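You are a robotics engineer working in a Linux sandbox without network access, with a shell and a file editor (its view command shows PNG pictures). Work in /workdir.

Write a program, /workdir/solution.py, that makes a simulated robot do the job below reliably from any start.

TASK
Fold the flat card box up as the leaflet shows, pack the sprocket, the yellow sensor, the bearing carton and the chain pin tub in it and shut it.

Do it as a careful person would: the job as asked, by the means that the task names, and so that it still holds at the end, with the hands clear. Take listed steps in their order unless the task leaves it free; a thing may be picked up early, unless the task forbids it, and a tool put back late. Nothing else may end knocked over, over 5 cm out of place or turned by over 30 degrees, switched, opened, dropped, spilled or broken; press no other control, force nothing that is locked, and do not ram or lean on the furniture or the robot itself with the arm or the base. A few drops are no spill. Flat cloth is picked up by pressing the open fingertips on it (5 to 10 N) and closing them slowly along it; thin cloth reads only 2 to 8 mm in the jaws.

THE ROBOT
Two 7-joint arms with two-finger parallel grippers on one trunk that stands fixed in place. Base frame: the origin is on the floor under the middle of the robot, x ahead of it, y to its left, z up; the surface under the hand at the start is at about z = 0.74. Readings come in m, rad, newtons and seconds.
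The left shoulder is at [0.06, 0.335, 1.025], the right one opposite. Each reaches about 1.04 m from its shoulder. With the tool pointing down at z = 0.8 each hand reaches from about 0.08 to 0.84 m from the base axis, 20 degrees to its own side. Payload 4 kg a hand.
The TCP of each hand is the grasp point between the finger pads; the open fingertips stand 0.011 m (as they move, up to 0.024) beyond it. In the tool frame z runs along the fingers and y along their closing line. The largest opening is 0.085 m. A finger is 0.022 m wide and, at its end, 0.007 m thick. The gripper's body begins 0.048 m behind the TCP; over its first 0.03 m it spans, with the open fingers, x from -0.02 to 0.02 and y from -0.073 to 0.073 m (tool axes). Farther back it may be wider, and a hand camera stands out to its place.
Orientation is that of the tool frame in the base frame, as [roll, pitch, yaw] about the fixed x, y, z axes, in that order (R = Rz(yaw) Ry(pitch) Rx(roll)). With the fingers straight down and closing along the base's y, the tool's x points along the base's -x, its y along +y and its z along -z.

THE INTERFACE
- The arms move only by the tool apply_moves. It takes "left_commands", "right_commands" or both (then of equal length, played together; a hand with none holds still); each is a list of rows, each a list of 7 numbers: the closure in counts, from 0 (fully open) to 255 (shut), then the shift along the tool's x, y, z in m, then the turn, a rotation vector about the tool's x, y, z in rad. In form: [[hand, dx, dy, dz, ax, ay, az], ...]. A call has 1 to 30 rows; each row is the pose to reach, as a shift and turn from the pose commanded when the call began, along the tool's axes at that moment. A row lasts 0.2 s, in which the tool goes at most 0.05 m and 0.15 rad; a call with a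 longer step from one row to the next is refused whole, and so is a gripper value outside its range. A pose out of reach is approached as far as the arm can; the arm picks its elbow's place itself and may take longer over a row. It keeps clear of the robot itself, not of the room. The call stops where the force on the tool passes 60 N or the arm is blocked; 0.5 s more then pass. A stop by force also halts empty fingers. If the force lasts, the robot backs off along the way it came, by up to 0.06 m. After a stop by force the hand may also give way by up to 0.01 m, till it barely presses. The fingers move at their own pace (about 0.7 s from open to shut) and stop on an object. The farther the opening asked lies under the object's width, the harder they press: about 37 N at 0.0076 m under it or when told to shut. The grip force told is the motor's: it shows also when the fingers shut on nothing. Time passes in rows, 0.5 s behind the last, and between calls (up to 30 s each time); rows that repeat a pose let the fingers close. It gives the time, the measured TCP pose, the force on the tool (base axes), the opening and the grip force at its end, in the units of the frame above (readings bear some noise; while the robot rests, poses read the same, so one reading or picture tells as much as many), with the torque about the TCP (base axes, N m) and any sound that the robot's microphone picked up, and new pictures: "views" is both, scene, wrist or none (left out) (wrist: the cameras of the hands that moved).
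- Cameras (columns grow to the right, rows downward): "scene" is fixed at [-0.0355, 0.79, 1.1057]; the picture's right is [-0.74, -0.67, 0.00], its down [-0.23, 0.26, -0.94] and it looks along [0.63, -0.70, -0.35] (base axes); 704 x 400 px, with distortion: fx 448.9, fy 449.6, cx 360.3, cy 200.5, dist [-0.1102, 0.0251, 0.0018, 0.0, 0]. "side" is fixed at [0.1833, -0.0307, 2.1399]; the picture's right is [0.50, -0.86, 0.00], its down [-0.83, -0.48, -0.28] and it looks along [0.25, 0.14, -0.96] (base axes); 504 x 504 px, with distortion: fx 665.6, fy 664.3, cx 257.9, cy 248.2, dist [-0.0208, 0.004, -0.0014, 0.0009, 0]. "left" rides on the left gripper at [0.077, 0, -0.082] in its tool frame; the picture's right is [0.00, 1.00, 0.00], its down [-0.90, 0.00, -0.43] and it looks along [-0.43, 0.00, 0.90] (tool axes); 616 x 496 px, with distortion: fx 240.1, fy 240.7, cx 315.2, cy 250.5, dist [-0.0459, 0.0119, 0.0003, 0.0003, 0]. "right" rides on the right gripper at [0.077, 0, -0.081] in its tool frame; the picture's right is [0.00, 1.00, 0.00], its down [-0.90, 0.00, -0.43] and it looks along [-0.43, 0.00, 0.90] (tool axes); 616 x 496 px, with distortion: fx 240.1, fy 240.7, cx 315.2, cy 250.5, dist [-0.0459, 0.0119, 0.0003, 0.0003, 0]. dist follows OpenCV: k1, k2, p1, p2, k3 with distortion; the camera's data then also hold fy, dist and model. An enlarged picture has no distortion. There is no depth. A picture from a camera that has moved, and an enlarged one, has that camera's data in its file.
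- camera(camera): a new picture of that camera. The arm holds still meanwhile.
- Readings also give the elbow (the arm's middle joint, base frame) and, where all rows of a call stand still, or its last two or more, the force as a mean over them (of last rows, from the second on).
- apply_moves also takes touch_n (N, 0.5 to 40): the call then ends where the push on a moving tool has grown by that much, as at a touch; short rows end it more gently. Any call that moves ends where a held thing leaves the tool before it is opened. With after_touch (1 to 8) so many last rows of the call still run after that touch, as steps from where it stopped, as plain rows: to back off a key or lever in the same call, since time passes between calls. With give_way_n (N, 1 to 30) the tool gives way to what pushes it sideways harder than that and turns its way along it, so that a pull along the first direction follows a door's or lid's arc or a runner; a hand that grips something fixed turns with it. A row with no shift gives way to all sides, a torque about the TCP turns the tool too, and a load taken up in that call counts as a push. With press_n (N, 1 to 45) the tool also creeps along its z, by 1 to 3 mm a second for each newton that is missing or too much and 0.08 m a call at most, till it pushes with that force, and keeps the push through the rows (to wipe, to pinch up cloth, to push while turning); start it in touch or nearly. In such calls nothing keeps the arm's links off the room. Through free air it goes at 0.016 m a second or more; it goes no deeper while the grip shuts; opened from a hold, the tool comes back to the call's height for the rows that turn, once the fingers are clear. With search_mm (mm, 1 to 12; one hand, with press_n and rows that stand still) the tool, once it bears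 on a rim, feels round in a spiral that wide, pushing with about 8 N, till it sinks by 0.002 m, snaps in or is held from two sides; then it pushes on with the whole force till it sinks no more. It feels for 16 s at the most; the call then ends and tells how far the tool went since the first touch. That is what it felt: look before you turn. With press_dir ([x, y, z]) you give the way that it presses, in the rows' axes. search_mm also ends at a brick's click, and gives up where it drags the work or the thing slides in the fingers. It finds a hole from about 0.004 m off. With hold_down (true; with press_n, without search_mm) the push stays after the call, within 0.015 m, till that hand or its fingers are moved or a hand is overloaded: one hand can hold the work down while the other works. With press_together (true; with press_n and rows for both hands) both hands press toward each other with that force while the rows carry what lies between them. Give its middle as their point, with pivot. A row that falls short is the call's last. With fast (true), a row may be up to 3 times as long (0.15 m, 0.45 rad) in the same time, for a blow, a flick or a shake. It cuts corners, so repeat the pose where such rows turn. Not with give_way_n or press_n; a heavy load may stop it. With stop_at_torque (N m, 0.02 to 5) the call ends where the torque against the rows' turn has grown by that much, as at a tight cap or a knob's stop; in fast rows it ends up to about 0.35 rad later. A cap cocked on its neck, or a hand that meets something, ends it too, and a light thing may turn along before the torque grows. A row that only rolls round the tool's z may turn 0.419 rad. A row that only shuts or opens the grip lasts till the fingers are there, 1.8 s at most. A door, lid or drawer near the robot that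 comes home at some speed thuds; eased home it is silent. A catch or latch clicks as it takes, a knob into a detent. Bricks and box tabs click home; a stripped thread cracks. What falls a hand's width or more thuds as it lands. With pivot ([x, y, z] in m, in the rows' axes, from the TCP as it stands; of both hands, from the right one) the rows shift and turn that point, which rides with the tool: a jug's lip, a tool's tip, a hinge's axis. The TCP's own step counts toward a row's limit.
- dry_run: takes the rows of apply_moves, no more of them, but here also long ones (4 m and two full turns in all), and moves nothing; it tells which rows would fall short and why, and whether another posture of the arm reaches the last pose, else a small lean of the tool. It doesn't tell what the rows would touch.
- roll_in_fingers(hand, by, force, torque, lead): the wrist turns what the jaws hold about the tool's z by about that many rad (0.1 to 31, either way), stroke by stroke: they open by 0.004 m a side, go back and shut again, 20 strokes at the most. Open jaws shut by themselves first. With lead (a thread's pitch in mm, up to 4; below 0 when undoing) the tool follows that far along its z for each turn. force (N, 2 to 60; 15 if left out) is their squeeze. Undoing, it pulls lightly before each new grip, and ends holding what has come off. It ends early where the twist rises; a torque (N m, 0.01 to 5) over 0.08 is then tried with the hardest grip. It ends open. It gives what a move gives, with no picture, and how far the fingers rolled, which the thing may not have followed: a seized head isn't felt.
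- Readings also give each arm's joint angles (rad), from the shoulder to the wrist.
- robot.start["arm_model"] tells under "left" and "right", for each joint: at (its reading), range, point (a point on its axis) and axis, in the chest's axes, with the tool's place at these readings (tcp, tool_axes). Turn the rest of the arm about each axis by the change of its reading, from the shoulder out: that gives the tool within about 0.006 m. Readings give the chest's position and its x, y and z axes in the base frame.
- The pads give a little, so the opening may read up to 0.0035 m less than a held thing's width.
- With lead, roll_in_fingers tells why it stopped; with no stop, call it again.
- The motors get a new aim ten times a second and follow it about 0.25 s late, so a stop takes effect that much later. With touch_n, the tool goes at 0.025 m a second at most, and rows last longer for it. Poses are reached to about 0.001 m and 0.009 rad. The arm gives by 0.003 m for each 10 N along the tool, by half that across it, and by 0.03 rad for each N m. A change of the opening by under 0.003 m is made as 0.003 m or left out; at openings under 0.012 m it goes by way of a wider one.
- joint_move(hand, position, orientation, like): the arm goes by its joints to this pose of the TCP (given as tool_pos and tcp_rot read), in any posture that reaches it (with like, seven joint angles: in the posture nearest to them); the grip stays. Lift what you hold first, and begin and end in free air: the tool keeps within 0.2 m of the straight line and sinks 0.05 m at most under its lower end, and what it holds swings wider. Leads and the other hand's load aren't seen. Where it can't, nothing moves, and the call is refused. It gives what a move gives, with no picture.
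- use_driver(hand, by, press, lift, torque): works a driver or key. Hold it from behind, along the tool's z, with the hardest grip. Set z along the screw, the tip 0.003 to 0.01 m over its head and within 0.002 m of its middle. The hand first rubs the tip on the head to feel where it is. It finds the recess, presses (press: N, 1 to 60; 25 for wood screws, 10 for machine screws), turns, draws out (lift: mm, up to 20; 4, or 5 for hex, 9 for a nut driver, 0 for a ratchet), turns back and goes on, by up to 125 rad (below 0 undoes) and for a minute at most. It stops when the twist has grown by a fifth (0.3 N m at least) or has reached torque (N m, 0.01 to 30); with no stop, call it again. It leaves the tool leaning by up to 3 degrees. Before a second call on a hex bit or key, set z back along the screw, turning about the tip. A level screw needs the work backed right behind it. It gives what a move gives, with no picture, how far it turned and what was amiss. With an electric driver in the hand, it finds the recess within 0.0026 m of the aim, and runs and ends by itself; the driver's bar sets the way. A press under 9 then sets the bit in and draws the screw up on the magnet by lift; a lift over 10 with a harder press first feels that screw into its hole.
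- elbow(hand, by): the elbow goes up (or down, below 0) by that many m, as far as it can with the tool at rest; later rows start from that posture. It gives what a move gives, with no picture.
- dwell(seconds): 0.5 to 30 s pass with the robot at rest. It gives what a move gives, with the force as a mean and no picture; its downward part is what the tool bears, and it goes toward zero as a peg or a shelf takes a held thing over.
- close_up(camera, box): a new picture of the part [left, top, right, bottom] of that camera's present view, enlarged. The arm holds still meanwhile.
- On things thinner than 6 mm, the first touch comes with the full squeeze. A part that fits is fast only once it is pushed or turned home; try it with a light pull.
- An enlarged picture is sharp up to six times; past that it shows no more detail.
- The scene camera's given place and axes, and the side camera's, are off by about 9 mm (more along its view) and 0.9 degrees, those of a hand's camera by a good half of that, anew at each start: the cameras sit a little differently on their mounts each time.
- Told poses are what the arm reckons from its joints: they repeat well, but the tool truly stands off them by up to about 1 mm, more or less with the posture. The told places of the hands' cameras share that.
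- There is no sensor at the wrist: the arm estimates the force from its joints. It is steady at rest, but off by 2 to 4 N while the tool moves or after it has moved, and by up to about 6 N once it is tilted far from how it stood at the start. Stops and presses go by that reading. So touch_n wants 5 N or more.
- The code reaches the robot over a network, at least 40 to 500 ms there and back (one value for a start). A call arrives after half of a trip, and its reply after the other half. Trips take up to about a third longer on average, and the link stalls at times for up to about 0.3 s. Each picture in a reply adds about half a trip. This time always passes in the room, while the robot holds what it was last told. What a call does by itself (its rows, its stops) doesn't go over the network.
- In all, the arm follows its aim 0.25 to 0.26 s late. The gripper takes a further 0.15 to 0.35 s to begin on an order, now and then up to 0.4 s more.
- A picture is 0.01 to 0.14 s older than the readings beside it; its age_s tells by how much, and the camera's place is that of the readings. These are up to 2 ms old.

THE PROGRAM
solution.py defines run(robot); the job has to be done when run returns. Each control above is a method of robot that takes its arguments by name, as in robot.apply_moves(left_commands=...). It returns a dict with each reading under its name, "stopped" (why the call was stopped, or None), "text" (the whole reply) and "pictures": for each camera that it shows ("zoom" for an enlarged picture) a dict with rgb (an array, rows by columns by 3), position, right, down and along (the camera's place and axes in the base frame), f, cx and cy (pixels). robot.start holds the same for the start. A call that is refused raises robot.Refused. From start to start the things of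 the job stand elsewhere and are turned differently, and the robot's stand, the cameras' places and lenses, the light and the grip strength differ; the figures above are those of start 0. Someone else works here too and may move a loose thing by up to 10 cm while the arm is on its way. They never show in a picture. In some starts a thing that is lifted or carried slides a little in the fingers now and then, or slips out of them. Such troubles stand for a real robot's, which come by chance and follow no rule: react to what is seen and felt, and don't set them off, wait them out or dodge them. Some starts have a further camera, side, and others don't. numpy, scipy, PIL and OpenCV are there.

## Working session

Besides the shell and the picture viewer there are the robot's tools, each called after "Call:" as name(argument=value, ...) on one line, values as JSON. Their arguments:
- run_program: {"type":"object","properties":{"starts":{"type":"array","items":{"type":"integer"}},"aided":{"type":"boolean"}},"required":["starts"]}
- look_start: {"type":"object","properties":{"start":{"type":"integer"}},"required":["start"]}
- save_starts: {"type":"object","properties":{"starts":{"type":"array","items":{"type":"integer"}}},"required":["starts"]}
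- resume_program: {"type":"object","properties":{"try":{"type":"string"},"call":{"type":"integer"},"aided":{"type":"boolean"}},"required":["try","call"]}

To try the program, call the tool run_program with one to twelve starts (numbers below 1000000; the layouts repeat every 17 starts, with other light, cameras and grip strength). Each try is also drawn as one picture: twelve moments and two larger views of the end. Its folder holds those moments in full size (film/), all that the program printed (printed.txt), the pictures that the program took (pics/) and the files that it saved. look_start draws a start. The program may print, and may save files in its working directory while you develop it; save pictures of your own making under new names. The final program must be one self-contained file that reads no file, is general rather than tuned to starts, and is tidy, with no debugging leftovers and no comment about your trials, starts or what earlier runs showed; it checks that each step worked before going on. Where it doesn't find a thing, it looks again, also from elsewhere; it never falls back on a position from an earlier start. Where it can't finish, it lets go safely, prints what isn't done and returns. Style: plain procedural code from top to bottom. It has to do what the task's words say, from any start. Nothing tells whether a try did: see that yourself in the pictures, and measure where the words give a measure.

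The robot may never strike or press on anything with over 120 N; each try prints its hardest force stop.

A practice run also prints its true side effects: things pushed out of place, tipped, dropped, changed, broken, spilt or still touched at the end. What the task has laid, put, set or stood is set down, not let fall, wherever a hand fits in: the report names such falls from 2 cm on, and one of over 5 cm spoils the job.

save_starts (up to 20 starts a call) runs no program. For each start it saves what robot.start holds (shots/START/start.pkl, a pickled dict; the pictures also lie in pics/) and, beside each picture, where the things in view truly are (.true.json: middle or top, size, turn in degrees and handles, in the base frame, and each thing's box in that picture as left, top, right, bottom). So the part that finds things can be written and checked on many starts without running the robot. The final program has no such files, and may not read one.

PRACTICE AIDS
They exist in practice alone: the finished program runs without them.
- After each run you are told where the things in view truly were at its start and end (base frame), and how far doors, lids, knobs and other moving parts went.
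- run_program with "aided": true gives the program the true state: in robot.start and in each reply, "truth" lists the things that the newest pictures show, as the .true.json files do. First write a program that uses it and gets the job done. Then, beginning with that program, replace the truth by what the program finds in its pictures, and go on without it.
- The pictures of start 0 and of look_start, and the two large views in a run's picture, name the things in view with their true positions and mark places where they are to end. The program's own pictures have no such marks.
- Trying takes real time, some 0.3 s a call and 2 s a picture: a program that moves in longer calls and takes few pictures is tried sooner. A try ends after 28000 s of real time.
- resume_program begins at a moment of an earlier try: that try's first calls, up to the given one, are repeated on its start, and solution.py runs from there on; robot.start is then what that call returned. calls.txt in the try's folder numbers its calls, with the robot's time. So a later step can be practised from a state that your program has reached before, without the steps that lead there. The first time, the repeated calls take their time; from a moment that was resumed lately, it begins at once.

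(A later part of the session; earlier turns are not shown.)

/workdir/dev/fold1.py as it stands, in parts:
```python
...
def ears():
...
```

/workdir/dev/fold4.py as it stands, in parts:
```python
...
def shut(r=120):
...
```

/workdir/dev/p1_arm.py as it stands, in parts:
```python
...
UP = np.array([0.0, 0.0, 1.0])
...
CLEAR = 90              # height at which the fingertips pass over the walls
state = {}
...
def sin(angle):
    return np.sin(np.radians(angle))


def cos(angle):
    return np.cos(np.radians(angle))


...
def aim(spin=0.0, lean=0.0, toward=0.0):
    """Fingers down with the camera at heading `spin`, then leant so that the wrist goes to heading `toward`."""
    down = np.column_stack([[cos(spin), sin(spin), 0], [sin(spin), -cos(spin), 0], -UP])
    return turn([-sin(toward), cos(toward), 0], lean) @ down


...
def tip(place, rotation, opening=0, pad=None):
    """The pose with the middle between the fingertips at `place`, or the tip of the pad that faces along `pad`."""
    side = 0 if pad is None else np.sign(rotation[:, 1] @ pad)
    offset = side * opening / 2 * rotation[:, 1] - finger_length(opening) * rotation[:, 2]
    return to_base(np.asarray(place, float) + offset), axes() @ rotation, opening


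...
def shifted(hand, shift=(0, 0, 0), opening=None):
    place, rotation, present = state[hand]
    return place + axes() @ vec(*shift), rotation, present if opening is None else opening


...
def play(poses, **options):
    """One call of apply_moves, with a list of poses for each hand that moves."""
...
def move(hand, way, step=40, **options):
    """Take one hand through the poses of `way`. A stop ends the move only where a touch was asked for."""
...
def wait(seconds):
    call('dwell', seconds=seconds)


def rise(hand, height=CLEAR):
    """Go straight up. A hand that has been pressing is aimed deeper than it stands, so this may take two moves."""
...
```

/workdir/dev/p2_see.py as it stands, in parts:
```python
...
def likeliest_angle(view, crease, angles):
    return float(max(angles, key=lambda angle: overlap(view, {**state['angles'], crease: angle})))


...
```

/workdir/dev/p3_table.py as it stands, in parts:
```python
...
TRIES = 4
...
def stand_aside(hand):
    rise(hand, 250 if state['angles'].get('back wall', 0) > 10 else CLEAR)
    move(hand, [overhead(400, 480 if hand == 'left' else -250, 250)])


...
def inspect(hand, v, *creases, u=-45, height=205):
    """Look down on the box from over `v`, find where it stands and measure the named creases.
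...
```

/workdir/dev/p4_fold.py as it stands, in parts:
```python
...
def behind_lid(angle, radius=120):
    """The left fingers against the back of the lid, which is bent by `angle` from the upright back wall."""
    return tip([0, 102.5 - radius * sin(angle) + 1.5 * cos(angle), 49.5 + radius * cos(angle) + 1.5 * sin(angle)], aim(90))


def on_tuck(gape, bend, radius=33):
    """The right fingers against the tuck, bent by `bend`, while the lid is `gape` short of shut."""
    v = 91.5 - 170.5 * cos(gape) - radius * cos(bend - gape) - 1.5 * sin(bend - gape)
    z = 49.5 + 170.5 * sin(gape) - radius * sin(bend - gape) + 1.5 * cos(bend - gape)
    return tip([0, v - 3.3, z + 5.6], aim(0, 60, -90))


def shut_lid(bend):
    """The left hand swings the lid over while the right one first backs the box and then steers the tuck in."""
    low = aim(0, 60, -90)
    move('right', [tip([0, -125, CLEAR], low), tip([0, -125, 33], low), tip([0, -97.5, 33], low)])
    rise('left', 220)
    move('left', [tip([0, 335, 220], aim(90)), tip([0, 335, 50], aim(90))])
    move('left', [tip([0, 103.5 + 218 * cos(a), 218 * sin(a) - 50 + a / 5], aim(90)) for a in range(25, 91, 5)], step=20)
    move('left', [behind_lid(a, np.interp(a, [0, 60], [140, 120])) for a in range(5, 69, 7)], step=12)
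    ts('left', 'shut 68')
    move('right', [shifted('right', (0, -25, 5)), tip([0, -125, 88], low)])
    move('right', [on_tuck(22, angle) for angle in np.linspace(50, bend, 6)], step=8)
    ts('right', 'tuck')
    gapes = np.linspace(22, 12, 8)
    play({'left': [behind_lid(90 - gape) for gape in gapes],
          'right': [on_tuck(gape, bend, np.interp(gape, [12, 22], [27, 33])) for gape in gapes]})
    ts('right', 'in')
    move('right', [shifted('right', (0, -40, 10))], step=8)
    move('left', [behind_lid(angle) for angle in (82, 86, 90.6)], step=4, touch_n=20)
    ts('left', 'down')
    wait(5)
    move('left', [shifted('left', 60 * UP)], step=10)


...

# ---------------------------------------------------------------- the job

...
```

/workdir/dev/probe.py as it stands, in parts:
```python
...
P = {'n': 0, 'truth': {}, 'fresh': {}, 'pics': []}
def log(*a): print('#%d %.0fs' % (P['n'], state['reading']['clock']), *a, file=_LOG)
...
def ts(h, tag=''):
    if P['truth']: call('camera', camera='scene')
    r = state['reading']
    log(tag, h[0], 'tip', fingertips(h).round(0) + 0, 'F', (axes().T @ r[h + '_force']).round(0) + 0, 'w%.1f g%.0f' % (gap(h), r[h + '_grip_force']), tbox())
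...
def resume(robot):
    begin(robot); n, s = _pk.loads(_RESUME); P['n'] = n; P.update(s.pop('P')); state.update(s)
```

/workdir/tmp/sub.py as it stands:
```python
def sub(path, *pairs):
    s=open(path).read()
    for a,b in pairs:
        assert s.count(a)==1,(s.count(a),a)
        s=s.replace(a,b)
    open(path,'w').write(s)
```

View /workdir/runs/076_start145/film.png

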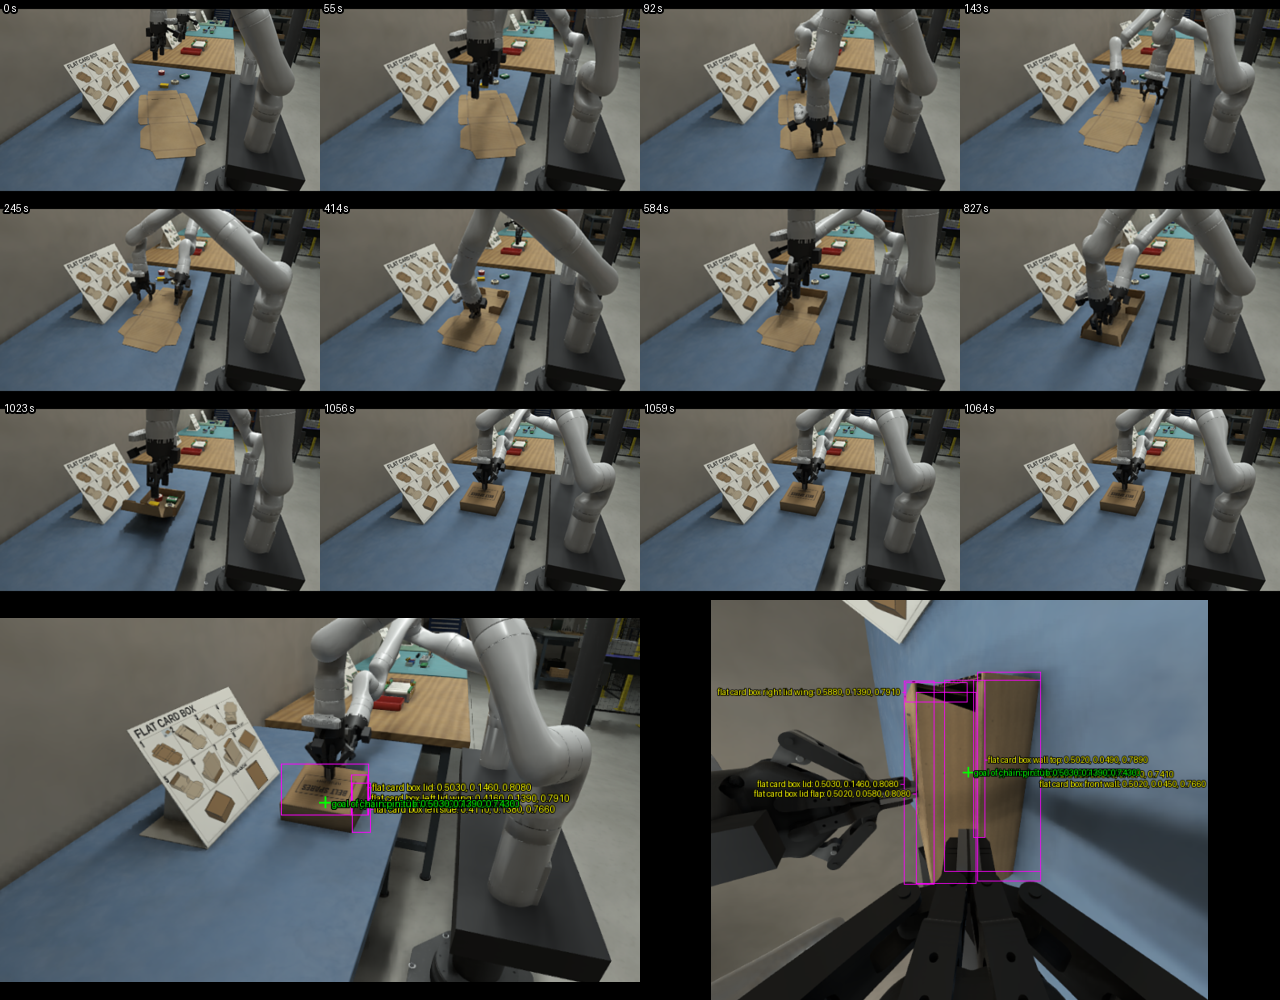

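```bash
cd /workdir && cp -r dev bak/dev_075 && cat tmp/sub.py && python3 - <<'E'
s=open('dev/p4_fold.py').read()
a=s.index('def on_tuck('); b=s.index('# ---------------------------------------------------------------- the job')
new='''def on_tuck(gape, bend):
    """The right fingers against the tuck, bent by `bend`, while the lid is `gape` short of shut."""
    radius = np.interp(gape, [8, 12, 22], [16, 27, 33])
    v = 91.5 - 170.5 * cos(gape) - radius * cos(bend - gape) - 1.5 * sin(bend - gape)
    z = 49.5 + 170.5 * sin(gape) - radius * sin(bend - gape) + 1.5 * cos(bend - gape)
    return tip([0, v - 3.3, z + 5.6], aim(0, 60, -90))


def swing_lid():
    """Swing the lid most of the way over with the left hand while the right one backs the box.

    A lid that has been bent before is pushed low on the back wall first, or its wings would land on the ears.
    """
    low, upright = aim(0, 60, -90), aim(90)
    move('right', [tip([0, -125, CLEAR], low), tip([0, -125, 33], low), tip([0, -97.5, 33], low)])
    rise('left', 220)
    move('left', [tip([0, 335, 220], upright), tip([0, 335, 50], upright)])
    if state['angles'].get('lid', 0) > 25:
        move('left', [tip([0, v, z], upright) for v, z in ((150, 30), (104, 30), (104, 53))], step=20)
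        move('left', [behind_lid(55, 15), behind_lid(68, 40), behind_lid(68)], step=12)
    else:
        move('left', [tip([0, 103.5 + 218 * cos(a), 218 * sin(a) - 50 + a / 5], upright) for a in range(25, 91, 5)], step=20)
        move('left', [behind_lid(a, np.interp(a, [0, 60], [140, 120])) for a in range(5, 69, 7)], step=12)
    ts('left', 'shut 68')
    move('right', [shifted('right', (0, -25, 5)), tip([0, -125, 88], low)])


def tuck_in(gape, bend):
    """Steer the tuck well down behind the front wall with the right hand, and press the lid home with the left."""
    move('right', [on_tuck(gape, angle) for angle in np.linspace(40, bend, 7)], step=8)
    ts('right', 'tuck')
    gapes = np.linspace(gape, 8, 11)
    play({'left': [behind_lid(90 - each) for each in gapes], 'right': [on_tuck(each, bend) for each in gapes]})
    ts('right', 'in')
    move('right', [shifted('right', (0, -40, 10))], step=8)
    move('left', [behind_lid(86), behind_lid(90.6)], step=4, touch_n=20)
    ts('left', 'down')
    wait(5)
    move('left', [shifted('left', 60 * UP)], step=10)


def shut_box():
    for attempt in range(TRIES):
        inspect('right', -30, height=260)
        if state['angles'].get('lid', 0) > 66:
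            move('left', [behind_lid(40, 180), behind_lid(66)])
            move('left', [behind_lid(76)], step=5)
            tuck_in(14, 110 + 4 * attempt)
        else:
            swing_lid()
            tuck_in(22, 110 + 4 * attempt)
        stand_aside('right')
        state['angles'].update({'back wall': 88, 'lid': 92, 'tuck': 87})
        state['loose'].clear()
        rise('left', 250)
        wait(5)
        seen = any(inspect('left', 0, u=50, height=230) for _ in range(2))
        angle = state['angles']['lid'] = likeliest_angle(state['view'], 'lid', range(0, 93, 2))
        ts('left', 'lid seen %s' % angle)
        stand_aside('left')
        if seen and angle > 86:
            return
        if angle <= 66:
            state['angles'].update({'back wall': 52, 'lid': 52, 'tuck': 64})
        state['loose'] = {'back wall', 'lid', 'tuck', 'near wing', 'far wing'}
    raise RuntimeError('the lid does not stay shut')


'''
open('dev/p4_fold.py','w').write(s[:a]+new+s[b:])
E
cat > dev/r1.py <<'E'
def run(robot):
    resume(robot)
    P['truth'] = {'x': 1}
    shut_box()
E
./mk 075_start145 416
```

```text
def sub(path, *pairs):
    s=open(path).read()
    for a,b in pairs:
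        assert s.count(a)==1,(s.count(a),a)
        s=s.replace(a,b)
    open(path,'w').write(s)
ok
```

Call:
resume_program(try="075_start145", call=416, aided=true)

```text
start 145: the program ran to its end; ended at 1084 s after 26 calls; force stops 0; side effects: none; picture: runs/077_start145/film.png
truly, at the start (base frame, m): flat card box middle [0.483, 0.163, 0.741], turned 24.0 degrees; sprocket middle [0.518, -0.147, 0.752], turned 112.0 degrees; flat card box inside top [0.482, 0.165, 0.743], turned 24.0 degrees; yellow sensor middle [0.571, -0.069, 0.75], turned -80.0 degrees; bearing carton middle [0.48, -0.268, 0.75], turned 56.0 degrees; chain pin tub middle [0.654, -0.276, 0.753], turned -14.0 degrees; flat card box right side middle [0.589, 0.21, 0.741], turned to 0.0 degrees (shut 90.0, open 0.0); flat card box front wall middle [0.529, 0.057, 0.741], turned to -0.0 degrees (shut 90.0, open 0.0); flat card box wall top middle [0.54, 0.032, 0.741], turned to -0.0 degrees (shut 90.0, open 0.0); flat card box right front ear middle [0.636, 0.102, 0.741], turned to -0.0 degrees (shut 90.0, open 0.0); flat card box back wall middle [0.436, 0.269, 0.741], turned to -0.0 degrees (shut 90.0, open 0.0); flat card box left side middle [0.377, 0.117, 0.741], turned to 0.0 degrees (shut 90.0, open 0.0); flat card box inner wall middle [0.551, 0.008, 0.741], turned to 0.0 degrees (shut 90.0, open 0.0); flat card box right back ear middle [0.542, 0.315, 0.741], turned to 0.0 degrees (shut 90.0, open 0.0); flat card box left front ear middle [0.424, 0.009, 0.741], turned to -0.0 degrees (shut 90.0, open 0.0); leaflet middle [0.801, 0.19, 0.873], turned -88.0 degrees
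truly, at the end (base frame, m): flat card box middle [0.502, 0.138, 0.741], turned 0.0 degrees; sprocket middle [0.459, 0.173, 0.755], turned 157.0 degrees; flat card box inside top [0.502, 0.14, 0.743], turned 0.0 degrees; yellow sensor middle [0.546, 0.178, 0.753], turned -91.0 degrees; bearing carton middle [0.466, 0.101, 0.753], turned 180.0 degrees; flat card box left back ear middle [0.437, 0.227, 0.766], turned to 89.4 degrees (shut 90.0, open 0.0); flat card box back wall middle [0.502, 0.231, 0.766], turned to 87.3 degrees (shut 90.0, open 0.0); flat card box wall top middle [0.502, 0.049, 0.79], turned to 88.8 degrees (shut 90.0, open 0.0); flat card box left front ear middle [0.439, 0.05, 0.766], turned to 89.6 degrees (shut 90.0, open 0.0); flat card box right back ear middle [0.567, 0.226, 0.766], turned to 89.4 degrees (shut 90.0, open 0.0); flat card box front wall middle [0.502, 0.046, 0.766], turned to 89.4 degrees (shut 90.0, open 0.0); flat card box inner wall middle [0.502, 0.053, 0.766], turned to 90.4 degrees (shut 90.0, open 0.0); flat card box lid flap middle [0.502, 0.058, 0.77], turned to 87.1 degrees (shut 90.0, open 0.0); flat card box lid middle [0.502, 0.145, 0.79], turned to 92.4 degrees (shut 90.0, open 0.0); flat card box left lid wing middle [0.415, 0.142, 0.771], turned to 89.6 degrees (shut 90.0, open 0.0); flat card box right front ear middle [0.564, 0.049, 0.766], turned to 89.6 degrees (shut 90.0, open 0.0)
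truly, parts that move: flat card box right side turns from 90 (shut) to 0 (open) degrees: 0 at the start, 0 to 142.6 on the way, 89.2 at the end; flat card box front wall turns from 90 (shut) to 0 (open) degrees: -0 at the start, -0.1 to 90.6 on the way, 89.4 at the end; flat card box wall top turns from 90 (shut) to 0 (open) degrees: -0 at the start, -0.2 to 91.1 on the way, 88.8 at the end; flat card box right front ear turns from 90 (shut) to 0 (open) degrees: -0 at the start, -18.3 to 159.6 on the way, 89.6 at the end; flat card box back wall turns from 90 (shut) to 0 (open) degrees: -0 at the start, -1.8 to 87.3 on the way, 87.3 at the end; flat card box left side turns from 90 (shut) to 0 (open) degrees: 0 at the start, 0 to 146.4 on the way, 89.1 at the end; flat card box inner wall turns from 90 (shut) to 0 (open) degrees: 0 at the start, 0 to 129.7 on the way, 90.4 at the end; flat card box right back ear turns from 90 (shut) to 0 (open) degrees: 0 at the start, -18.3 to 157.1 on the way, 89.4 at the end
```

```bash
cd /workdir && ./lg
```

```text
== runs/077_start145
#418 1026s inspect r ok [502.6 137.1 -0.1] err[-1 1] y0.1 true: FW=89.4 WT=88.9 IW=90.3 lid=-1.2 tuck=64.5 NS=89.1 NFE=89.6 NBE=89.0 NW=89.6 FFE=89.6
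#423 1043s shut 68 l tip [1 -9 97] F [0 0 2] w0.0 g14 err[-1 1] y0.1 true: lid=66.9 FS=89.1 FBE=89.6 FW=95.0
#426 1048s tuck r tip [0 -73 86] F [2 0 -2] w0.0 g17 err[-1 1] y0.1 true: lid=71.4 tuck=100.2
#428 1051s in r tip [0 -80 62] F [0 -1 -3] w0.0 g17 err[-1 1] y0.1 true: lid=84.5 tuck=90.9
#431 1055s down l tip [1 -18 51] F [-1 -1 2] w0.0 g14 err[-1 1] y0.1 true: lid=92.3 tuck=87.2 FW=94.2
#439 1078s inspect l ok [503.5 137.2 -0.4] err[-2 1] y0.4 true: BW=87.3
#440 1078s lid seen 90.0 l tip [49 0 230] F [-1 0 0] w85.2 g0 err[-2 1] y0.4 true:
```

```bash
cd /workdir && cat > dev/r1.py <<'E'
def run(robot):
    resume(robot)
    P['truth'] = {'x': 1}
    state['angles'].update({'back wall': 88, 'lid': 92, 'tuck': 87})
    angle = state['angles']['lid'] = likeliest_angle(state['view'], 'lid', range(0, 93, 2))
    log('angle', angle)
    if angle <= 66:
        state['angles'].update({'back wall': 52, 'lid': 52, 'tuck': 64})
    shut_box()
E
./mk 075_start145 437
```

```text
ok
```

Call:
resume_program(try="075_start145", call=437, aided=true)

```text
start 145: the program crashed; ended at 1087 s after 3 calls; force stops 0; side effects: none; picture: runs/078_start145/film.png
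truly, at the start (base frame, m): flat card box middle [0.483, 0.163, 0.741], turned 24.0 degrees; sprocket middle [0.518, -0.147, 0.752], turned 112.0 degrees; flat card box inside top [0.482, 0.165, 0.743], turned 24.0 degrees; yellow sensor middle [0.571, -0.069, 0.75], turned -80.0 degrees; bearing carton middle [0.48, -0.268, 0.75], turned 56.0 degrees; chain pin tub middle [0.654, -0.276, 0.753], turned -14.0 degrees; flat card box right side middle [0.589, 0.21, 0.741], turned to 0.0 degrees (shut 90.0, open 0.0); flat card box front wall middle [0.529, 0.057, 0.741], turned to -0.0 degrees (shut 90.0, open 0.0); flat card box wall top middle [0.54, 0.032, 0.741], turned to -0.0 degrees (shut 90.0, open 0.0); flat card box right front ear middle [0.636, 0.102, 0.741], turned to -0.0 degrees (shut 90.0, open 0.0); flat card box back wall middle [0.436, 0.269, 0.741], turned to -0.0 degrees (shut 90.0, open 0.0); flat card box left side middle [0.377, 0.117, 0.741], turned to 0.0 degrees (shut 90.0, open 0.0); flat card box inner wall middle [0.551, 0.008, 0.741], turned to 0.0 degrees (shut 90.0, open 0.0); flat card box right back ear middle [0.542, 0.315, 0.741], turned to 0.0 degrees (shut 90.0, open 0.0); flat card box left front ear middle [0.424, 0.009, 0.741], turned to -0.0 degrees (shut 90.0, open 0.0); leaflet middle [0.801, 0.19, 0.873], turned -88.0 degrees
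truly, at the end (base frame, m): flat card box middle [0.502, 0.138, 0.741], turned 0.0 degrees; flat card box lid middle [0.502, 0.148, 0.809], turned to 80.6 degrees (shut 90.0, open 0.0); flat card box left lid wing middle [0.415, 0.141, 0.792], turned to 89.6 degrees (shut 90.0, open 0.0); flat card box back wall middle [0.502, 0.231, 0.766], turned to 86.1 degrees (shut 90.0, open 0.0); flat card box lid flap middle [0.502, 0.059, 0.81], turned to 88.0 degrees (shut 90.0, open 0.0); flat card box right lid wing middle [0.587, 0.14, 0.792], turned to 95.0 degrees (shut 90.0, open 0.0); flat card box left side middle [0.41, 0.138, 0.766], turned to 89.1 degrees (shut 90.0, open 0.0); flat card box wall top middle [0.502, 0.049, 0.79], turned to 88.8 degrees (shut 90.0, open 0.0); flat card box right side middle [0.594, 0.137, 0.766], turned to 89.1 degrees (shut 90.0, open 0.0); flat card box inner wall middle [0.502, 0.053, 0.766], turned to 90.3 degrees (shut 90.0, open 0.0); flat card box front wall middle [0.502, 0.046, 0.766], turned to 89.4 degrees (shut 90.0, open 0.0); leaflet middle [0.801, 0.19, 0.873], turned -88.0 degrees
truly, parts that move: flat card box right side turns from 90 (shut) to 0 (open) degrees: 0 at the start, 0 to 89.1 on the way, 89.1 at the end; flat card box front wall turns from 90 (shut) to 0 (open) degrees: -0 at the start, -0 to 89.4 on the way, 89.4 at the end; flat card box wall top turns from 90 (shut) to 0 (open) degrees: -0 at the start, -0 to 88.8 on the way, 88.8 at the end; flat card box right front ear turns from 90 (shut) to 0 (open) degrees: -0 at the start, -0 to -0 on the way, -0 at the end; flat card box back wall turns from 90 (shut) to 0 (open) degrees: -0 at the start, -0 to 86.5 on the way, 86.1 at the end; flat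 card box left side turns from 90 (shut) to 0 (open) degrees: 0 at the start, 0 to 89.1 on the way, 89.1 at the end; flat card box inner wall turns from 90 (shut) to 0 (open) degrees: 0 at the start, 0 to 90.3 on the way, 90.3 at the end; flat card box right back ear turns from 90 (shut) to 0 (open) degrees: 0 at the start, 0 to 0 on the way, 0 at the end
Traceback (most recent call last):
  File "solution.py", line 1230, in run
    shut_box()
    ~~~~~~~~^^
  File "solution.py", line 1083, in shut_box
    move('left', [behind_lid(40, 180), behind_lid(66)])
    ~~~~^^^^^^^^^^^^^^^^^^^^^^^^^^^^^^^^^^^^^^^^^^^^^^^
  File "solution.py", line 182, in move
    raise RuntimeError(f'the {hand} hand could not finish a move ({stop or "out of reach"})')
RuntimeError: the left hand could not finish a move (out of reach)
```

```bash
cd /workdir && ./lg; ./mk 075_start145 458
```

```text
== runs/078_start145
#437 1081s angle 80.0
#439 1083s inspect r ok [502.3 136.8 -0 ] err[0 1] y0.0 true: FW=89.4 WT=88.8 BW=86.1 lid=80.6 tuck=88.0 NS=89.1 NW=89.6 FS=89.1 FW=95.0
#440 1087s says: left hand out of reach, approached as far as the arm can: row 10 (row 10: the arm would meet the other arm; short by 0.01 m and 0.052 rad)
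    raise RuntimeError(f'the {hand} hand could not finish a move ({stop or "out of reach"})')
RuntimeError: the left hand could not finish a move (out of reach)
ok
```

Call:
resume_program(try="075_start145", call=458, aided=true)

```text
start 145: the program crashed; ended at 1476 s after 164 calls; force stops 0; side effects: none; picture: runs/079_start145/film.png
truly, at the start (base frame, m): flat card box middle [0.483, 0.163, 0.741], turned 24.0 degrees; sprocket middle [0.518, -0.147, 0.752], turned 112.0 degrees; flat card box inside top [0.482, 0.165, 0.743], turned 24.0 degrees; yellow sensor middle [0.571, -0.069, 0.75], turned -80.0 degrees; bearing carton middle [0.48, -0.268, 0.75], turned 56.0 degrees; chain pin tub middle [0.654, -0.276, 0.753], turned -14.0 degrees; flat card box right side middle [0.589, 0.21, 0.741], turned to 0.0 degrees (shut 90.0, open 0.0); flat card box front wall middle [0.529, 0.057, 0.741], turned to -0.0 degrees (shut 90.0, open 0.0); flat card box wall top middle [0.54, 0.032, 0.741], turned to -0.0 degrees (shut 90.0, open 0.0); flat card box right front ear middle [0.636, 0.102, 0.741], turned to -0.0 degrees (shut 90.0, open 0.0); flat card box back wall middle [0.436, 0.269, 0.741], turned to -0.0 degrees (shut 90.0, open 0.0); flat card box left side middle [0.377, 0.117, 0.741], turned to 0.0 degrees (shut 90.0, open 0.0); flat card box inner wall middle [0.551, 0.008, 0.741], turned to 0.0 degrees (shut 90.0, open 0.0); flat card box right back ear middle [0.542, 0.315, 0.741], turned to 0.0 degrees (shut 90.0, open 0.0); flat card box left front ear middle [0.424, 0.009, 0.741], turned to -0.0 degrees (shut 90.0, open 0.0); leaflet middle [0.801, 0.19, 0.873], turned -88.0 degrees
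truly, at the end (base frame, m): flat card box middle [0.497, 0.303, 0.741], turned 2.0 degrees; sprocket middle [0.453, 0.335, 0.755], turned 159.0 degrees; flat card box inside top [0.497, 0.304, 0.743], turned 2.0 degrees; yellow sensor middle [0.541, 0.344, 0.753], turned -89.0 degrees; bearing carton middle [0.463, 0.262, 0.753], turned -179.0 degrees; chain pin tub middle [0.54, 0.267, 0.756], turned 34.0 degrees; flat card box lid flap middle [0.496, 0.354, 0.958], turned to 21.3 degrees (shut 90.0, open 0.0); flat card box left lid wing middle [0.408, 0.374, 0.858], turned to 89.6 degrees (shut 90.0, open 0.0); flat card box lid middle [0.495, 0.395, 0.861], turned to 57.4 degrees (shut 90.0, open 0.0); flat card box right lid wing middle [0.581, 0.379, 0.858], turned to 93.7 degrees (shut 90.0, open 0.0); flat card box left back ear middle [0.43, 0.39, 0.766], turned to 88.3 degrees (shut 90.0, open 0.0); flat card box back wall middle [0.494, 0.409, 0.76], turned to 51.8 degrees (shut 90.0, open 0.0); flat card box left side middle [0.405, 0.3, 0.766], turned to 89.1 degrees (shut 90.0, open 0.0); flat card box right back ear middle [0.56, 0.393, 0.766], turned to 88.1 degrees (shut 90.0, open 0.0); flat card box right side middle [0.589, 0.305, 0.766], turned to 89.1 degrees (shut 90.0, open 0.0); flat card box wall top middle [0.5, 0.214, 0.79], turned to 88.5 degrees (shut 90.0, open 0.0)
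truly, parts that move: flat card box right side turns from 90 (shut) to 0 (open) degrees: 0 at the start, 0 to 89.1 on the way, 89.1 at the end; flat card box front wall turns from 90 (shut) to 0 (open) degrees: -0 at the start, -0 to 89.4 on the way, 89.4 at the end; flat card box wall top turns from 90 (shut) to 0 (open) degrees: -0 at the start, -0 to 88.8 on the way, 88.5 at the end; flat card box right front ear turns from 90 (shut) to 0 (open) degrees: -0 at the start, -0 to -0 on the way, -0 at the end; flat card box back wall turns from 90 (shut) to 0 (open) degrees: -0 at the start, -0 to 88 on the way, 51.8 at the end; flat card box left side turns from 90 (shut) to 0 (open) degrees: 0 at the start, 0 to 89.1 on the way, 89.1 at the end; flat card box inner wall turns from 90 (shut) to 0 (open) degrees: 0 at the start, 0 to 90.7 on the way, 90.7 at the end; flat card box right back ear turns from 90 (shut) to 0 (open) degrees: 0 at the start, 0 to 89.5 on the way, 88.1 at the end
Traceback (most recent call last):
  File "solution.py", line 1230, in run
    shut_box()
    ~~~~~~~~^^
  File "solution.py", line 1103, in shut_box
    raise RuntimeError('the lid does not stay shut')
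RuntimeError: the lid does not stay shut
```

```bash
cd /workdir && ./lg
```

```text
== runs/079_start145
#458 1138s angle 12.0
#460 1141s inspect r ok [499.3 143.8 0.3] err[3 1] y-0.3 true: FW=89.4 WT=88.7 IW=90.4 BW=50.6 lid=55.5 tuck=22.8 NS=89.1 NBE=88.3 NW=89.6 FS=89.1 FBE=88.1 FW=94.6
#465 1156s shut 68 l tip [1 -8 96] F [-1 0 -1] w0.0 g14 err[3 -3] y-0.3 true: BW=84.9 lid=73.0 NBE=89.4 FBE=89.4
#467 1161s moved flat card box [-1 37 0] since #466
#467 1161s moved sprocket [-1 36 0] since #466
#467 1161s moved yellow sensor [0 36 0] since #466
#467 1161s moved bearing carton [-1 36 0] since #466
#467 1161s moved chain pin tub [0 36 0] since #466
#468 1161s tuck r tip [1 -74 86] F [0 -2 -1] w0.0 g18 err[2 34] y-0.3 true: lid=77.1 tuck=28.1
#470 1164s in r tip [0 -78 63] F [1 1 -3] w0.0 g18 err[2 38] y-0.3 true: BW=86.8 lid=86.7 tuck=4.7
#473 1169s down l tip [1 -18 53] F [-2 1 9] w0.0 g14 err[2 38] y-0.3 true: lid=91.6 tuck=2.4
#494 1211s survey [501.5 181.6 -0 ] {'yel': [543, 224], 'bea': [459, 141], 'spr': [455, 222], 'cha': [540, 143]}
#494 1211s inspect l LOST [501.5 181.6 -0 ] err[-1 0] y0.0 true: BW=50.3 lid=55.6 tuck=20.9 NFE=89.6 NBE=88.2 FBE=88.1
#496 1215s inspect l ok [502.7 180.3 -0.3] err[-2 2] y0.3 true: BW=51.7 lid=57.3 tuck=22.2
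#497 1215s lid seen 14.0 l tip [49 3 231] F [-1 0 -2] w84.8 g0 err[-2 2] y0.3 true:
#501 1224s inspect r ok [502.2 180.8 0.4] err[-1 1] y-0.4 true:
#506 1239s shut 68 l tip [0 -8 95] F [1 1 0] w0.0 g14 err[-1 -3] y-0.4 true: BW=85.0 lid=73.2 NBE=89.4 FBE=89.4
#508 1244s moved flat card box [-1 41 0] since #507
#508 1244s moved sprocket [-2 40 0] since #507
#508 1244s moved yellow sensor [-2 41 0] since #507
#508 1244s moved bearing carton [-1 40 0] since #507
#508 1244s moved chain pin tub [-2 41 0] since #507
#509 1244s tuck r tip [-1 -71 84] F [1 -1 -2] w0.0 g19 err[-2 38] y-0.4 true: BW=85.7 lid=77.7 tuck=25.4
#511 1247s in r tip [-1 -77 62] F [2 2 -3] w0.0 g19 err[-2 39] y0.6 true: BW=86.9 lid=86.8 tuck=3.7
#514 1251s down l tip [0 -18 53] F [-3 1 8] w0.0 g15 err[-2 39] y0.6 true: lid=91.6 tuck=2.0
#535 1296s survey [499.9 219.3 0.5] {'yel': [541, 252], 'bea': [467, 178], 'spr': [453, 249], 'cha': [540, 181]}
#535 1296s inspect l LOST [499.9 219.3 0.5] err[0 1] y0.5 true: BW=50.3 lid=55.5 tuck=20.4 NBE=88.3 FBE=88.1 FW=93.8
#537 1300s inspect l ok [501.5 218.5 0.2] err[-1 2] y0.8 true: BW=51.9 lid=57.5 tuck=21.7
#538 1300s lid seen 14.0 l tip [48 2 229] F [0 -2 0] w84.8 g0 err[-1 2] y0.8 true:
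#542 1308s inspect r ok [497.8 218.7 0.9] err[2 1] y0.1 true:
#547 1324s shut 68 l tip [1 -8 96] F [0 0 1] w0.0 g14 err[2 -2] y0.1 true: BW=85.0 lid=73.3 NBE=89.4 FBE=89.5
#549 1329s moved flat card box [-1 43 0] since #548
#549 1329s moved sprocket [-1 42 0] since #548
#549 1329s moved yellow sensor [-1 43 0] since #548
#549 1329s moved bearing carton [0 43 0] since #548
#549 1329s moved chain pin tub [-1 42 0] since #548
#550 1329s tuck r tip [0 -68 85] F [0 -2 -3] w0.0 g18 err[2 41] y0.1 true: BW=85.7 lid=77.9 tuck=22.9
#552 1332s in r tip [0 -75 62] F [0 2 -3] w0.0 g18 err[2 42] y0.1 true: BW=86.9 lid=87.1 tuck=1.8
#555 1336s down l tip [1 -17 53] F [-2 0 10] w0.0 g14 err[2 42] y0.1 true: lid=91.6
#576 1382s survey [499.5 260.9 0.7] {'yel': [536, 303], 'bea': [467, 220], 'spr': [458, 294], 'cha': [539, 224]}
#576 1382s inspect l LOST [499.5 260.9 0.7] err[0 0] y0.3 true: BW=50.2 lid=55.6 tuck=20.3 NBE=88.3 FBE=88.1
#578 1385s inspect l ok [500.8 260 0.7] err[-1 1] y0.3 true: BW=52.2 lid=57.5 tuck=21.5
#579 1385s lid seen 14.0 l tip [49 2 231] F [0 -2 -1] w85.2 g0 err[-1 1] y0.3 true:
#582 1394s says: right hand out of reach, approached as far as the arm can: row 13 (row 13: joint 4 at its end (1 is at the shoulder); short by 0.013 m and 0.0 rad)
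#583 1394s inspect r ok [499.3 260.4 1.3] err[1 1] y-0.3 true:
#588 1411s shut 68 l tip [0 -8 96] F [0 0 -2] w0.0 g14 err[1 -4] y-0.3 true: BW=84.9 lid=72.7 NBE=89.4 FBE=89.4
#590 1416s moved flat card box [-3 45 0] since #589
#590 1416s moved sprocket [-3 45 0] since #589
#590 1416s moved yellow sensor [-2 46 0] since #589
#590 1416s moved bearing carton [-2 44 0] since #589
#590 1416s moved chain pin tub [-2 46 0] since #589
#591 1416s tuck r tip [0 -68 86] F [1 -2 -2] w0.0 g20 err[-1 42] y0.7 true: BW=85.7 lid=77.7 tuck=22.9
#593 1420s in r tip [0 -77 64] F [2 3 -3] w0.0 g19 err[-1 43] y0.7 true: BW=86.9 lid=87.1 tuck=19.0
#596 1424s down l tip [0 -17 54] F [-2 0 8] w0.0 g15 err[-1 43] y0.7 true: lid=91.6 tuck=2.1
#617 1468s survey [497.5 302.1 1.1] {'yel': [534, 346], 'bea': [465, 261], 'spr': [454, 336], 'cha': [537, 267]}
#617 1468s inspect l LOST [497.5 302.1 1.1] err[0 1] y0.9 true: BW=50.2 lid=55.6 tuck=20.3 NBE=88.3 FBE=88.1
#619 1471s inspect l ok [498.7 301.4 1.1] err[-2 2] y0.9 true: BW=51.8 lid=57.4 tuck=21.3
#620 1471s lid seen 14.0 l tip [48 2 231] F [0 0 -1] w85.2 g0 err[-2 2] y0.9 true:
    raise RuntimeError('the lid does not stay shut')
RuntimeError: the lid does not stay shut
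```

```bash
cd /workdir && python3 - <<'E'
import sys; sys.path.insert(0,'tmp')
from sub import sub
sub('dev/p4_fold.py',("""            move('left', [behind_lid(40, 180), behind_lid(66)])
""","""            move('right', [tip([0, -125, 130], aim(0, 60, -90))])
            move('left', [behind_lid(40, 180), behind_lid(66)])
"""),("np.linspace(40, bend, 7)","np.linspace(50, bend, 6)"))
E
./mk 075_start145 437
```

```text
ok
```

Call:
resume_program(try="075_start145", call=437, aided=true)

```text
start 145: the program ran to its end; ended at 1310 s after 101 calls; force stops 0; side effects: none; picture: runs/080_start145/film.png
truly, at the start (base frame, m): flat card box middle [0.483, 0.163, 0.741], turned 24.0 degrees; sprocket middle [0.518, -0.147, 0.752], turned 112.0 degrees; flat card box inside top [0.482, 0.165, 0.743], turned 24.0 degrees; yellow sensor middle [0.571, -0.069, 0.75], turned -80.0 degrees; bearing carton middle [0.48, -0.268, 0.75], turned 56.0 degrees; chain pin tub middle [0.654, -0.276, 0.753], turned -14.0 degrees; flat card box right side middle [0.589, 0.21, 0.741], turned to 0.0 degrees (shut 90.0, open 0.0); flat card box front wall middle [0.529, 0.057, 0.741], turned to -0.0 degrees (shut 90.0, open 0.0); flat card box wall top middle [0.54, 0.032, 0.741], turned to -0.0 degrees (shut 90.0, open 0.0); flat card box right front ear middle [0.636, 0.102, 0.741], turned to -0.0 degrees (shut 90.0, open 0.0); flat card box back wall middle [0.436, 0.269, 0.741], turned to -0.0 degrees (shut 90.0, open 0.0); flat card box left side middle [0.377, 0.117, 0.741], turned to 0.0 degrees (shut 90.0, open 0.0); flat card box inner wall middle [0.551, 0.008, 0.741], turned to 0.0 degrees (shut 90.0, open 0.0); flat card box right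 back ear middle [0.542, 0.315, 0.741], turned to 0.0 degrees (shut 90.0, open 0.0); flat card box left front ear middle [0.424, 0.009, 0.741], turned to -0.0 degrees (shut 90.0, open 0.0); leaflet middle [0.801, 0.19, 0.873], turned -88.0 degrees
truly, at the end (base frame, m): flat card box middle [0.501, 0.163, 0.741], turned 1.0 degrees; flat card box back wall middle [0.5, 0.255, 0.766], turned to 87.4 degrees (shut 90.0, open 0.0); flat card box lid middle [0.501, 0.17, 0.789], turned to 93.2 degrees (shut 90.0, open 0.0); flat card box left lid wing middle [0.414, 0.165, 0.77], turned to 89.6 degrees (shut 90.0, open 0.0); flat card box left side middle [0.41, 0.161, 0.766], turned to 89.3 degrees (shut 90.0, open 0.0); flat card box wall top middle [0.503, 0.074, 0.789], turned to 90.9 degrees (shut 90.0, open 0.0); flat card box front wall middle [0.503, 0.071, 0.766], turned to 89.4 degrees (shut 90.0, open 0.0); flat card box inner wall middle [0.503, 0.078, 0.766], turned to 88.2 degrees (shut 90.0, open 0.0); flat card box lid flap middle [0.502, 0.082, 0.768], turned to 86.5 degrees (shut 90.0, open 0.0); flat card box right lid wing middle [0.587, 0.168, 0.77], turned to 94.0 degrees (shut 90.0, open 0.0); flat card box right side middle [0.593, 0.164, 0.766], turned to 89.3 degrees (shut 90.0, open 0.0)
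truly, parts that move: flat card box right side turns from 90 (shut) to 0 (open) degrees: 0 at the start, 0 to 89.3 on the way, 89.3 at the end; flat card box front wall turns from 90 (shut) to 0 (open) degrees: -0 at the start, -0 to 89.4 on the way, 89.4 at the end; flat card box wall top turns from 90 (shut) to 0 (open) degrees: -0 at the start, -0 to 91.1 on the way, 90.9 at the end; flat card box right front ear turns from 90 (shut) to 0 (open) degrees: -0 at the start, -0 to -0 on the way, -0 at the end; flat card box back wall turns from 90 (shut) to 0 (open) degrees: -0 at the start, -0 to 88 on the way, 87.4 at the end; flat card box left side turns from 90 (shut) to 0 (open) degrees: 0 at the start, 0 to 89.3 on the way, 89.3 at the end; flat card box inner wall turns from 90 (shut) to 0 (open) degrees: 0 at the start, 0 to 90.4 on the way, 88.2 at the end; flat card box right back ear turns from 90 (shut) to 0 (open) degrees: 0 at the start, 0 to 89.5 on the way, 89.4 at the end
```

```bash
cd /workdir && ./lg; for r in 075_start145 075_start139 072_start123; do echo $r; grep -E " (over|shut|squeezed|upright|seated) [rl] tip|FW~" runs/$r/log.txt | sed 's/\[ */[/g; s/  */ /g; s/\. / /g; s/\.\]/]/g' | cut -c1-120; done; grep -hE " (shut|upright) r tip" runs/0[67]*/log.txt | sed 's/.* \(shut\|upright\) r tip.* w\([0-9.]*\) g\([0-9]*\).*/\1 \2 \3/' | tr '\n' ';'
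```

```text
== runs/080_start145
#437 1081s angle 80.0
#439 1083s inspect r ok [502.2 136.7 0 ] err[0 1] y-0.0 true: FW=89.4 WT=88.8 IW=90.3 BW=86.1 lid=80.6 tuck=88.0 NS=89.1 NW=89.6 FS=89.1 FBE=89.3 FW=95.0
#444 1095s tuck r tip [0 -76 69] F [2 0 -3] w0.0 g20 err[0 7] y-0.0 true: tuck=80.4
#446 1099s in r tip [0 -78 63] F [2 1 0] w0.0 g20 err[0 7] y-0.0 true: tuck=79.6
#448 1103s STOP 5 (left hand): touch
#449 1103s down l tip [1 -15 78] F [1 -1 0] w0.0 g15 err[0 7] y-0.0 true: BW=87.5 tuck=65.0
#457 1125s inspect l ok [503.1 142.5 -0.4] err[-1 1] y0.4 true: BW=49.1 lid=47.7 FBE=88.4
#458 1125s lid seen 2.0 l tip [50 -6 229] F [-1 -1 1] w85.2 g0 err[-1 1] y0.4 true:
#462 1134s inspect r ok [499.2 143.1 0.1] err[3 1] y-0.1 true: NBE=88.9
#467 1151s shut 68 l tip [0 -9 96] F [-1 0 1] w0.0 g14 err[3 -3] y-0.1 true: BW=87.6 lid=70.1 FBE=89.4
#470 1155s tuck r tip [-1 -71 85] F [1 -1 -1] w0.0 g17 err[3 7] y-0.1 true: BW=85.1 lid=74.3 tuck=88.9
#472 1158s in r tip [-1 -78 63] F [2 3 -1] w0.0 g16 err[3 8] y-0.1 true: BW=86.3 lid=80.5 tuck=86.3 FW=94.2
#474 1163s STOP 5 (left hand): touch
#475 1163s down l tip [0 -15 79] F [2 -1 0] w0.0 g14 err[3 7] y-0.1 true: WT=90.4 IW=88.7 BW=87.6 tuck=65.0
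#483 1186s inspect l ok [503.3 149.3 -0.2] err[-1 1] y0.2 true: BW=49.1 lid=47.6 FBE=88.4
#484 1186s lid seen 2.0 l tip [46 -6 230] F [-1 -2 0] w84.8 g0 err[-1 1] y0.2 true:
#488 1194s inspect r ok [502.8 149.6 0.5] err[-1 0] y-0.5 true:
#493 1210s shut 68 l tip [0 -10 97] F [0 0 0] w0.0 g14 err[-1 -3] y-0.5 true: BW=87.2 lid=70.4 FBE=89.5
#496 1214s tuck r tip [0 -68 86] F [1 0 -1] w0.0 g20 err[-2 9] y0.5 true: BW=85.2 lid=74.4 tuck=89.3
#498 1217s in r tip [-1 -76 63] F [0 3 -1] w0.0 g19 err[-2 10] y0.5 true: BW=86.1 lid=80.7 tuck=83.7
#500 1221s STOP 5 (left hand): touch
#501 1221s down l tip [1 -16 80] F [0 1 0] w0.0 g14 err[-1 9] y0.5 true: BW=87.7 lid=79.8 tuck=65.0
#509 1244s inspect l ok [503.1 158.4 0.1] err[-1 1] y0.9 true: BW=49.2 lid=47.7 FBE=88.4
#510 1244s lid seen 2.0 l tip [50 -9 229] F [-1 -1 -1] w84.8 g0 err[-1 1] y0.9 true:
#514 1253s inspect r ok [502.2 158.4 0.9] err[0 1] y0.1 true:
#519 1268s shut 68 l tip [0 -8 96] F [0 0 0] w0.0 g14 err[0 -3] y0.1 true: BW=87.3 lid=70.2 FBE=89.2
#522 1274s tuck r tip [0 -67 85] F [1 -1 -3] w0.0 g17 err[0 3] y0.1 true: BW=85.0 lid=73.3 tuck=107.2
#524 1278s in r tip [0 -76 62] F [1 1 -2] w0.0 g17 err[-1 5] y0.1 true: BW=86.7 lid=85.2 tuck=90.8
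#527 1282s down l tip [0 -17 50] F [0 -1 4] w0.0 g14 err[-1 5] y0.1 true: BW=87.4 lid=93.1 tuck=86.5
#535 1304s inspect l ok [502.8 161.9 0.5] err[-2 1] y0.5 true:
#536 1304s lid seen 90.0 l tip [50 -4 230] F [0 0 0] w84.8 g0 err[-2 1] y0.5 true:
075_start145
#183 468s inspect r ok [488.1 133.2 -0.1] FW~42.4 
#193 490s over r tip [15 -74 51] F [0 1 2] w46.8 g1 
#195 498s shut r tip [15 -85 25] F [-1 2 7] w16.1 g21 
#196 502s squeezed r tip [15 -90 19] F [-1 -1 4] w42.4 g12 
#197 506s upright r tip [15 -90 21] F [-3 -3 5] w42.8 g13 
#201 511s inspect r ok [488.4 132.5 -0.3] FW~43.3 
#211 533s over r tip [15 -76 48] F [0 0 0] w46.0 g1 
#214 543s shut r tip [16 -86 23] F [1 3 5] w14.4 g18 
#226 564s seated l tip [-67 -87 52] F [-5 4 28] w0.0 g19 
#234 580s inspect r ok [489.4 132.6 -0.4] FW~87.0 
#262 650s inspect l ok [499.3 138.6 0.2] FW~-0.4 
#270 671s inspect l ok [499.1 139.1 0.1] FW~0.1 
#276 698s inspect l ok [499.1 139.3 -0 ] FW~-0.2 
#284 717s inspect l ok [499.3 139.8 -0 ] FW~0.3 
#290 744s inspect l ok [498.8 139.9 -0.1] FW~1.0 
#298 763s inspect l ok [499.4 140.2 -0 ] FW~28.1 
#304 790s inspect l ok [499 140.5 -0 ] FW~93.5 
075_start139
#194 456s inspect r ok [488.3 131 -1.5] FW~43.9 
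#204 476s over r tip [15 -74 50] F [-2 1 2] w46.8 g1 
#206 485s shut r tip [15 -85 23] F [0 3 5] w17.2 g12 
#207 489s squeezed r tip [14 -90 19] F [-2 -2 3] w42.0 g11 
#208 492s upright r tip [15 -89 21] F [-3 -2 6] w42.4 g11 
#212 497s inspect r ok [488.8 131 -1.6] FW~43.3 
#222 520s over r tip [15 -76 49] F [-2 1 0] w46.0 g0 
#224 528s shut r tip [15 -86 22] F [-1 5 4] w15.6 g14 
#225 532s squeezed r tip [15 -90 18] F [-3 -2 2] w43.2 g10 
#226 535s upright r tip [15 -89 20] F [-3 -2 6] w43.6 g10 
#230 540s inspect r ok [489.7 130.6 -1.9] FW~43.1 
#240 561s over r tip [15 -75 48] F [-2 0 0] w46.0 g1 
#242 568s shut r tip [15 -87 21] F [-2 1 5] w14.8 g16 
#252 585s seated l tip [-68 -87 52] F [-1 7 30] w0.0 g16 
#260 598s inspect r ok [490.4 130.8 -1.8] FW~90.9 
#288 665s inspect l ok [497.7 140.4 -1.3] FW~0.2 
#296 685s inspect l ok [497.3 140.9 -1.3] FW~28.1 
#302 711s inspect l ok [496.5 141.1 -1.4] FW~89.0 
072_start123
#172 454s inspect r ok [488 134.5 -2 ] FW~47.0 
#182 476s over r tip [15 -73 50] F [2 -1 3] w46.1 g1 
#184 485s shut r tip [16 -86 26] F [-2 -3 11] w15.1 g26 
#185 490s squeezed r tip [15 -89 18] F [-1 -3 2] w43.2 g13 
#186 493s upright r tip [15 -88 20] F [0 -3 6] w43.2 g13 
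#190 499s inspect r ok [489.2 135.6 -2 ] FW~42.4 
#200 519s over r tip [14 -75 48] F [-1 -1 0] w46.8 g1 
#202 528s shut r tip [15 -88 23] F [-2 -2 7] w12.7 g21 
#212 547s seated l tip [-66 -86 52] F [0 2 28] w0.0 g20 
#220 561s inspect r ok [489.8 135.2 -2.2] FW~88.3 
#248 632s inspect l ok [498.8 142.2 -1.5] FW~-2.0 
#256 651s inspect l ok [497.4 143.5 -1.7] FW~30.0 
#262 678s inspect l ok [497.4 144 -1.7] FW~92.0 
shut 13.2 19;upright 43.6 18;shut 12.0 28;shut 18.0 32;upright 9.4 37;shut 17.1 39;upright 9.1 45;shut 9.2 34;shut 17.6 22;upright 9.2 20;shut 17.9 31;upright 9.2 30;shut 18.0 21;upright 9.2 19;shut 13.6 20;shut 9.2 39;shut 14.1 30;shut 10.1 40;shut 9.2 45;shut 17.3 38;upright 9.2 35;shut 18.4 30;upright 9.2 32;shut 18.1 22;upright 9.2 24;shut 9.2 38;shut 17.6 34;upright 9.2 32;shut 17.0 25;upright 9.2 25;shut 17.9 23;upright 9.1 20;shut 18.0 24;upright 9.3 24;shut 18.4 24;upright 9.2 24;shut 15.1 26;upright 43.2 13;shut 12.7 21;shut 18.0 24;upright 9.3 25;shut 18.1 18;upright 9.2 21;shut 17.6 36;upright 9.2 36;shut 18.8 19;upright 9.3 22;shut 17.2 12;upright 42.4 11;shut 15.6 14;upright 43.6 10;shut 14.8 16;shut 17.6 33;upright 9.2 19;shut 14.5 32;shut 16.1 21;upright 42.8 13;shut 14.4 18;
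```

```bash
cd /workdir && python3 - <<'E'
import sys; sys.path.insert(0,'tmp')
from sub import sub
sub('dev/p4_fold.py',('''    """The right fingers against the tuck, bent by `bend`, while the lid is `gape` short of shut."""
    radius = np.interp(gape, [8, 12, 22], [16, 27, 33])
''','''    """The right fingers against the tuck, bent by `bend`, as low as the front wall allows while the lid is `gape` short of shut."""
    radius = min(np.interp(bend, [70, 105], [33, 41]), 170.5 * sin(gape) - 5)
'''),("np.linspace(gape, 8, 11)","np.linspace(gape, 9, 11)"),("""            move('left', [behind_lid(76)], step=5)
            tuck_in(14, 110 + 4 * attempt)
""","""            move('left', [behind_lid(74)], step=5)
            tuck_in(16, 110 + 5 * attempt)
"""),("tuck_in(22, 110 + 4 * attempt)","tuck_in(22, 110 + 5 * attempt)"))
E
./mk 075_start145 437
```

```text
ok
```

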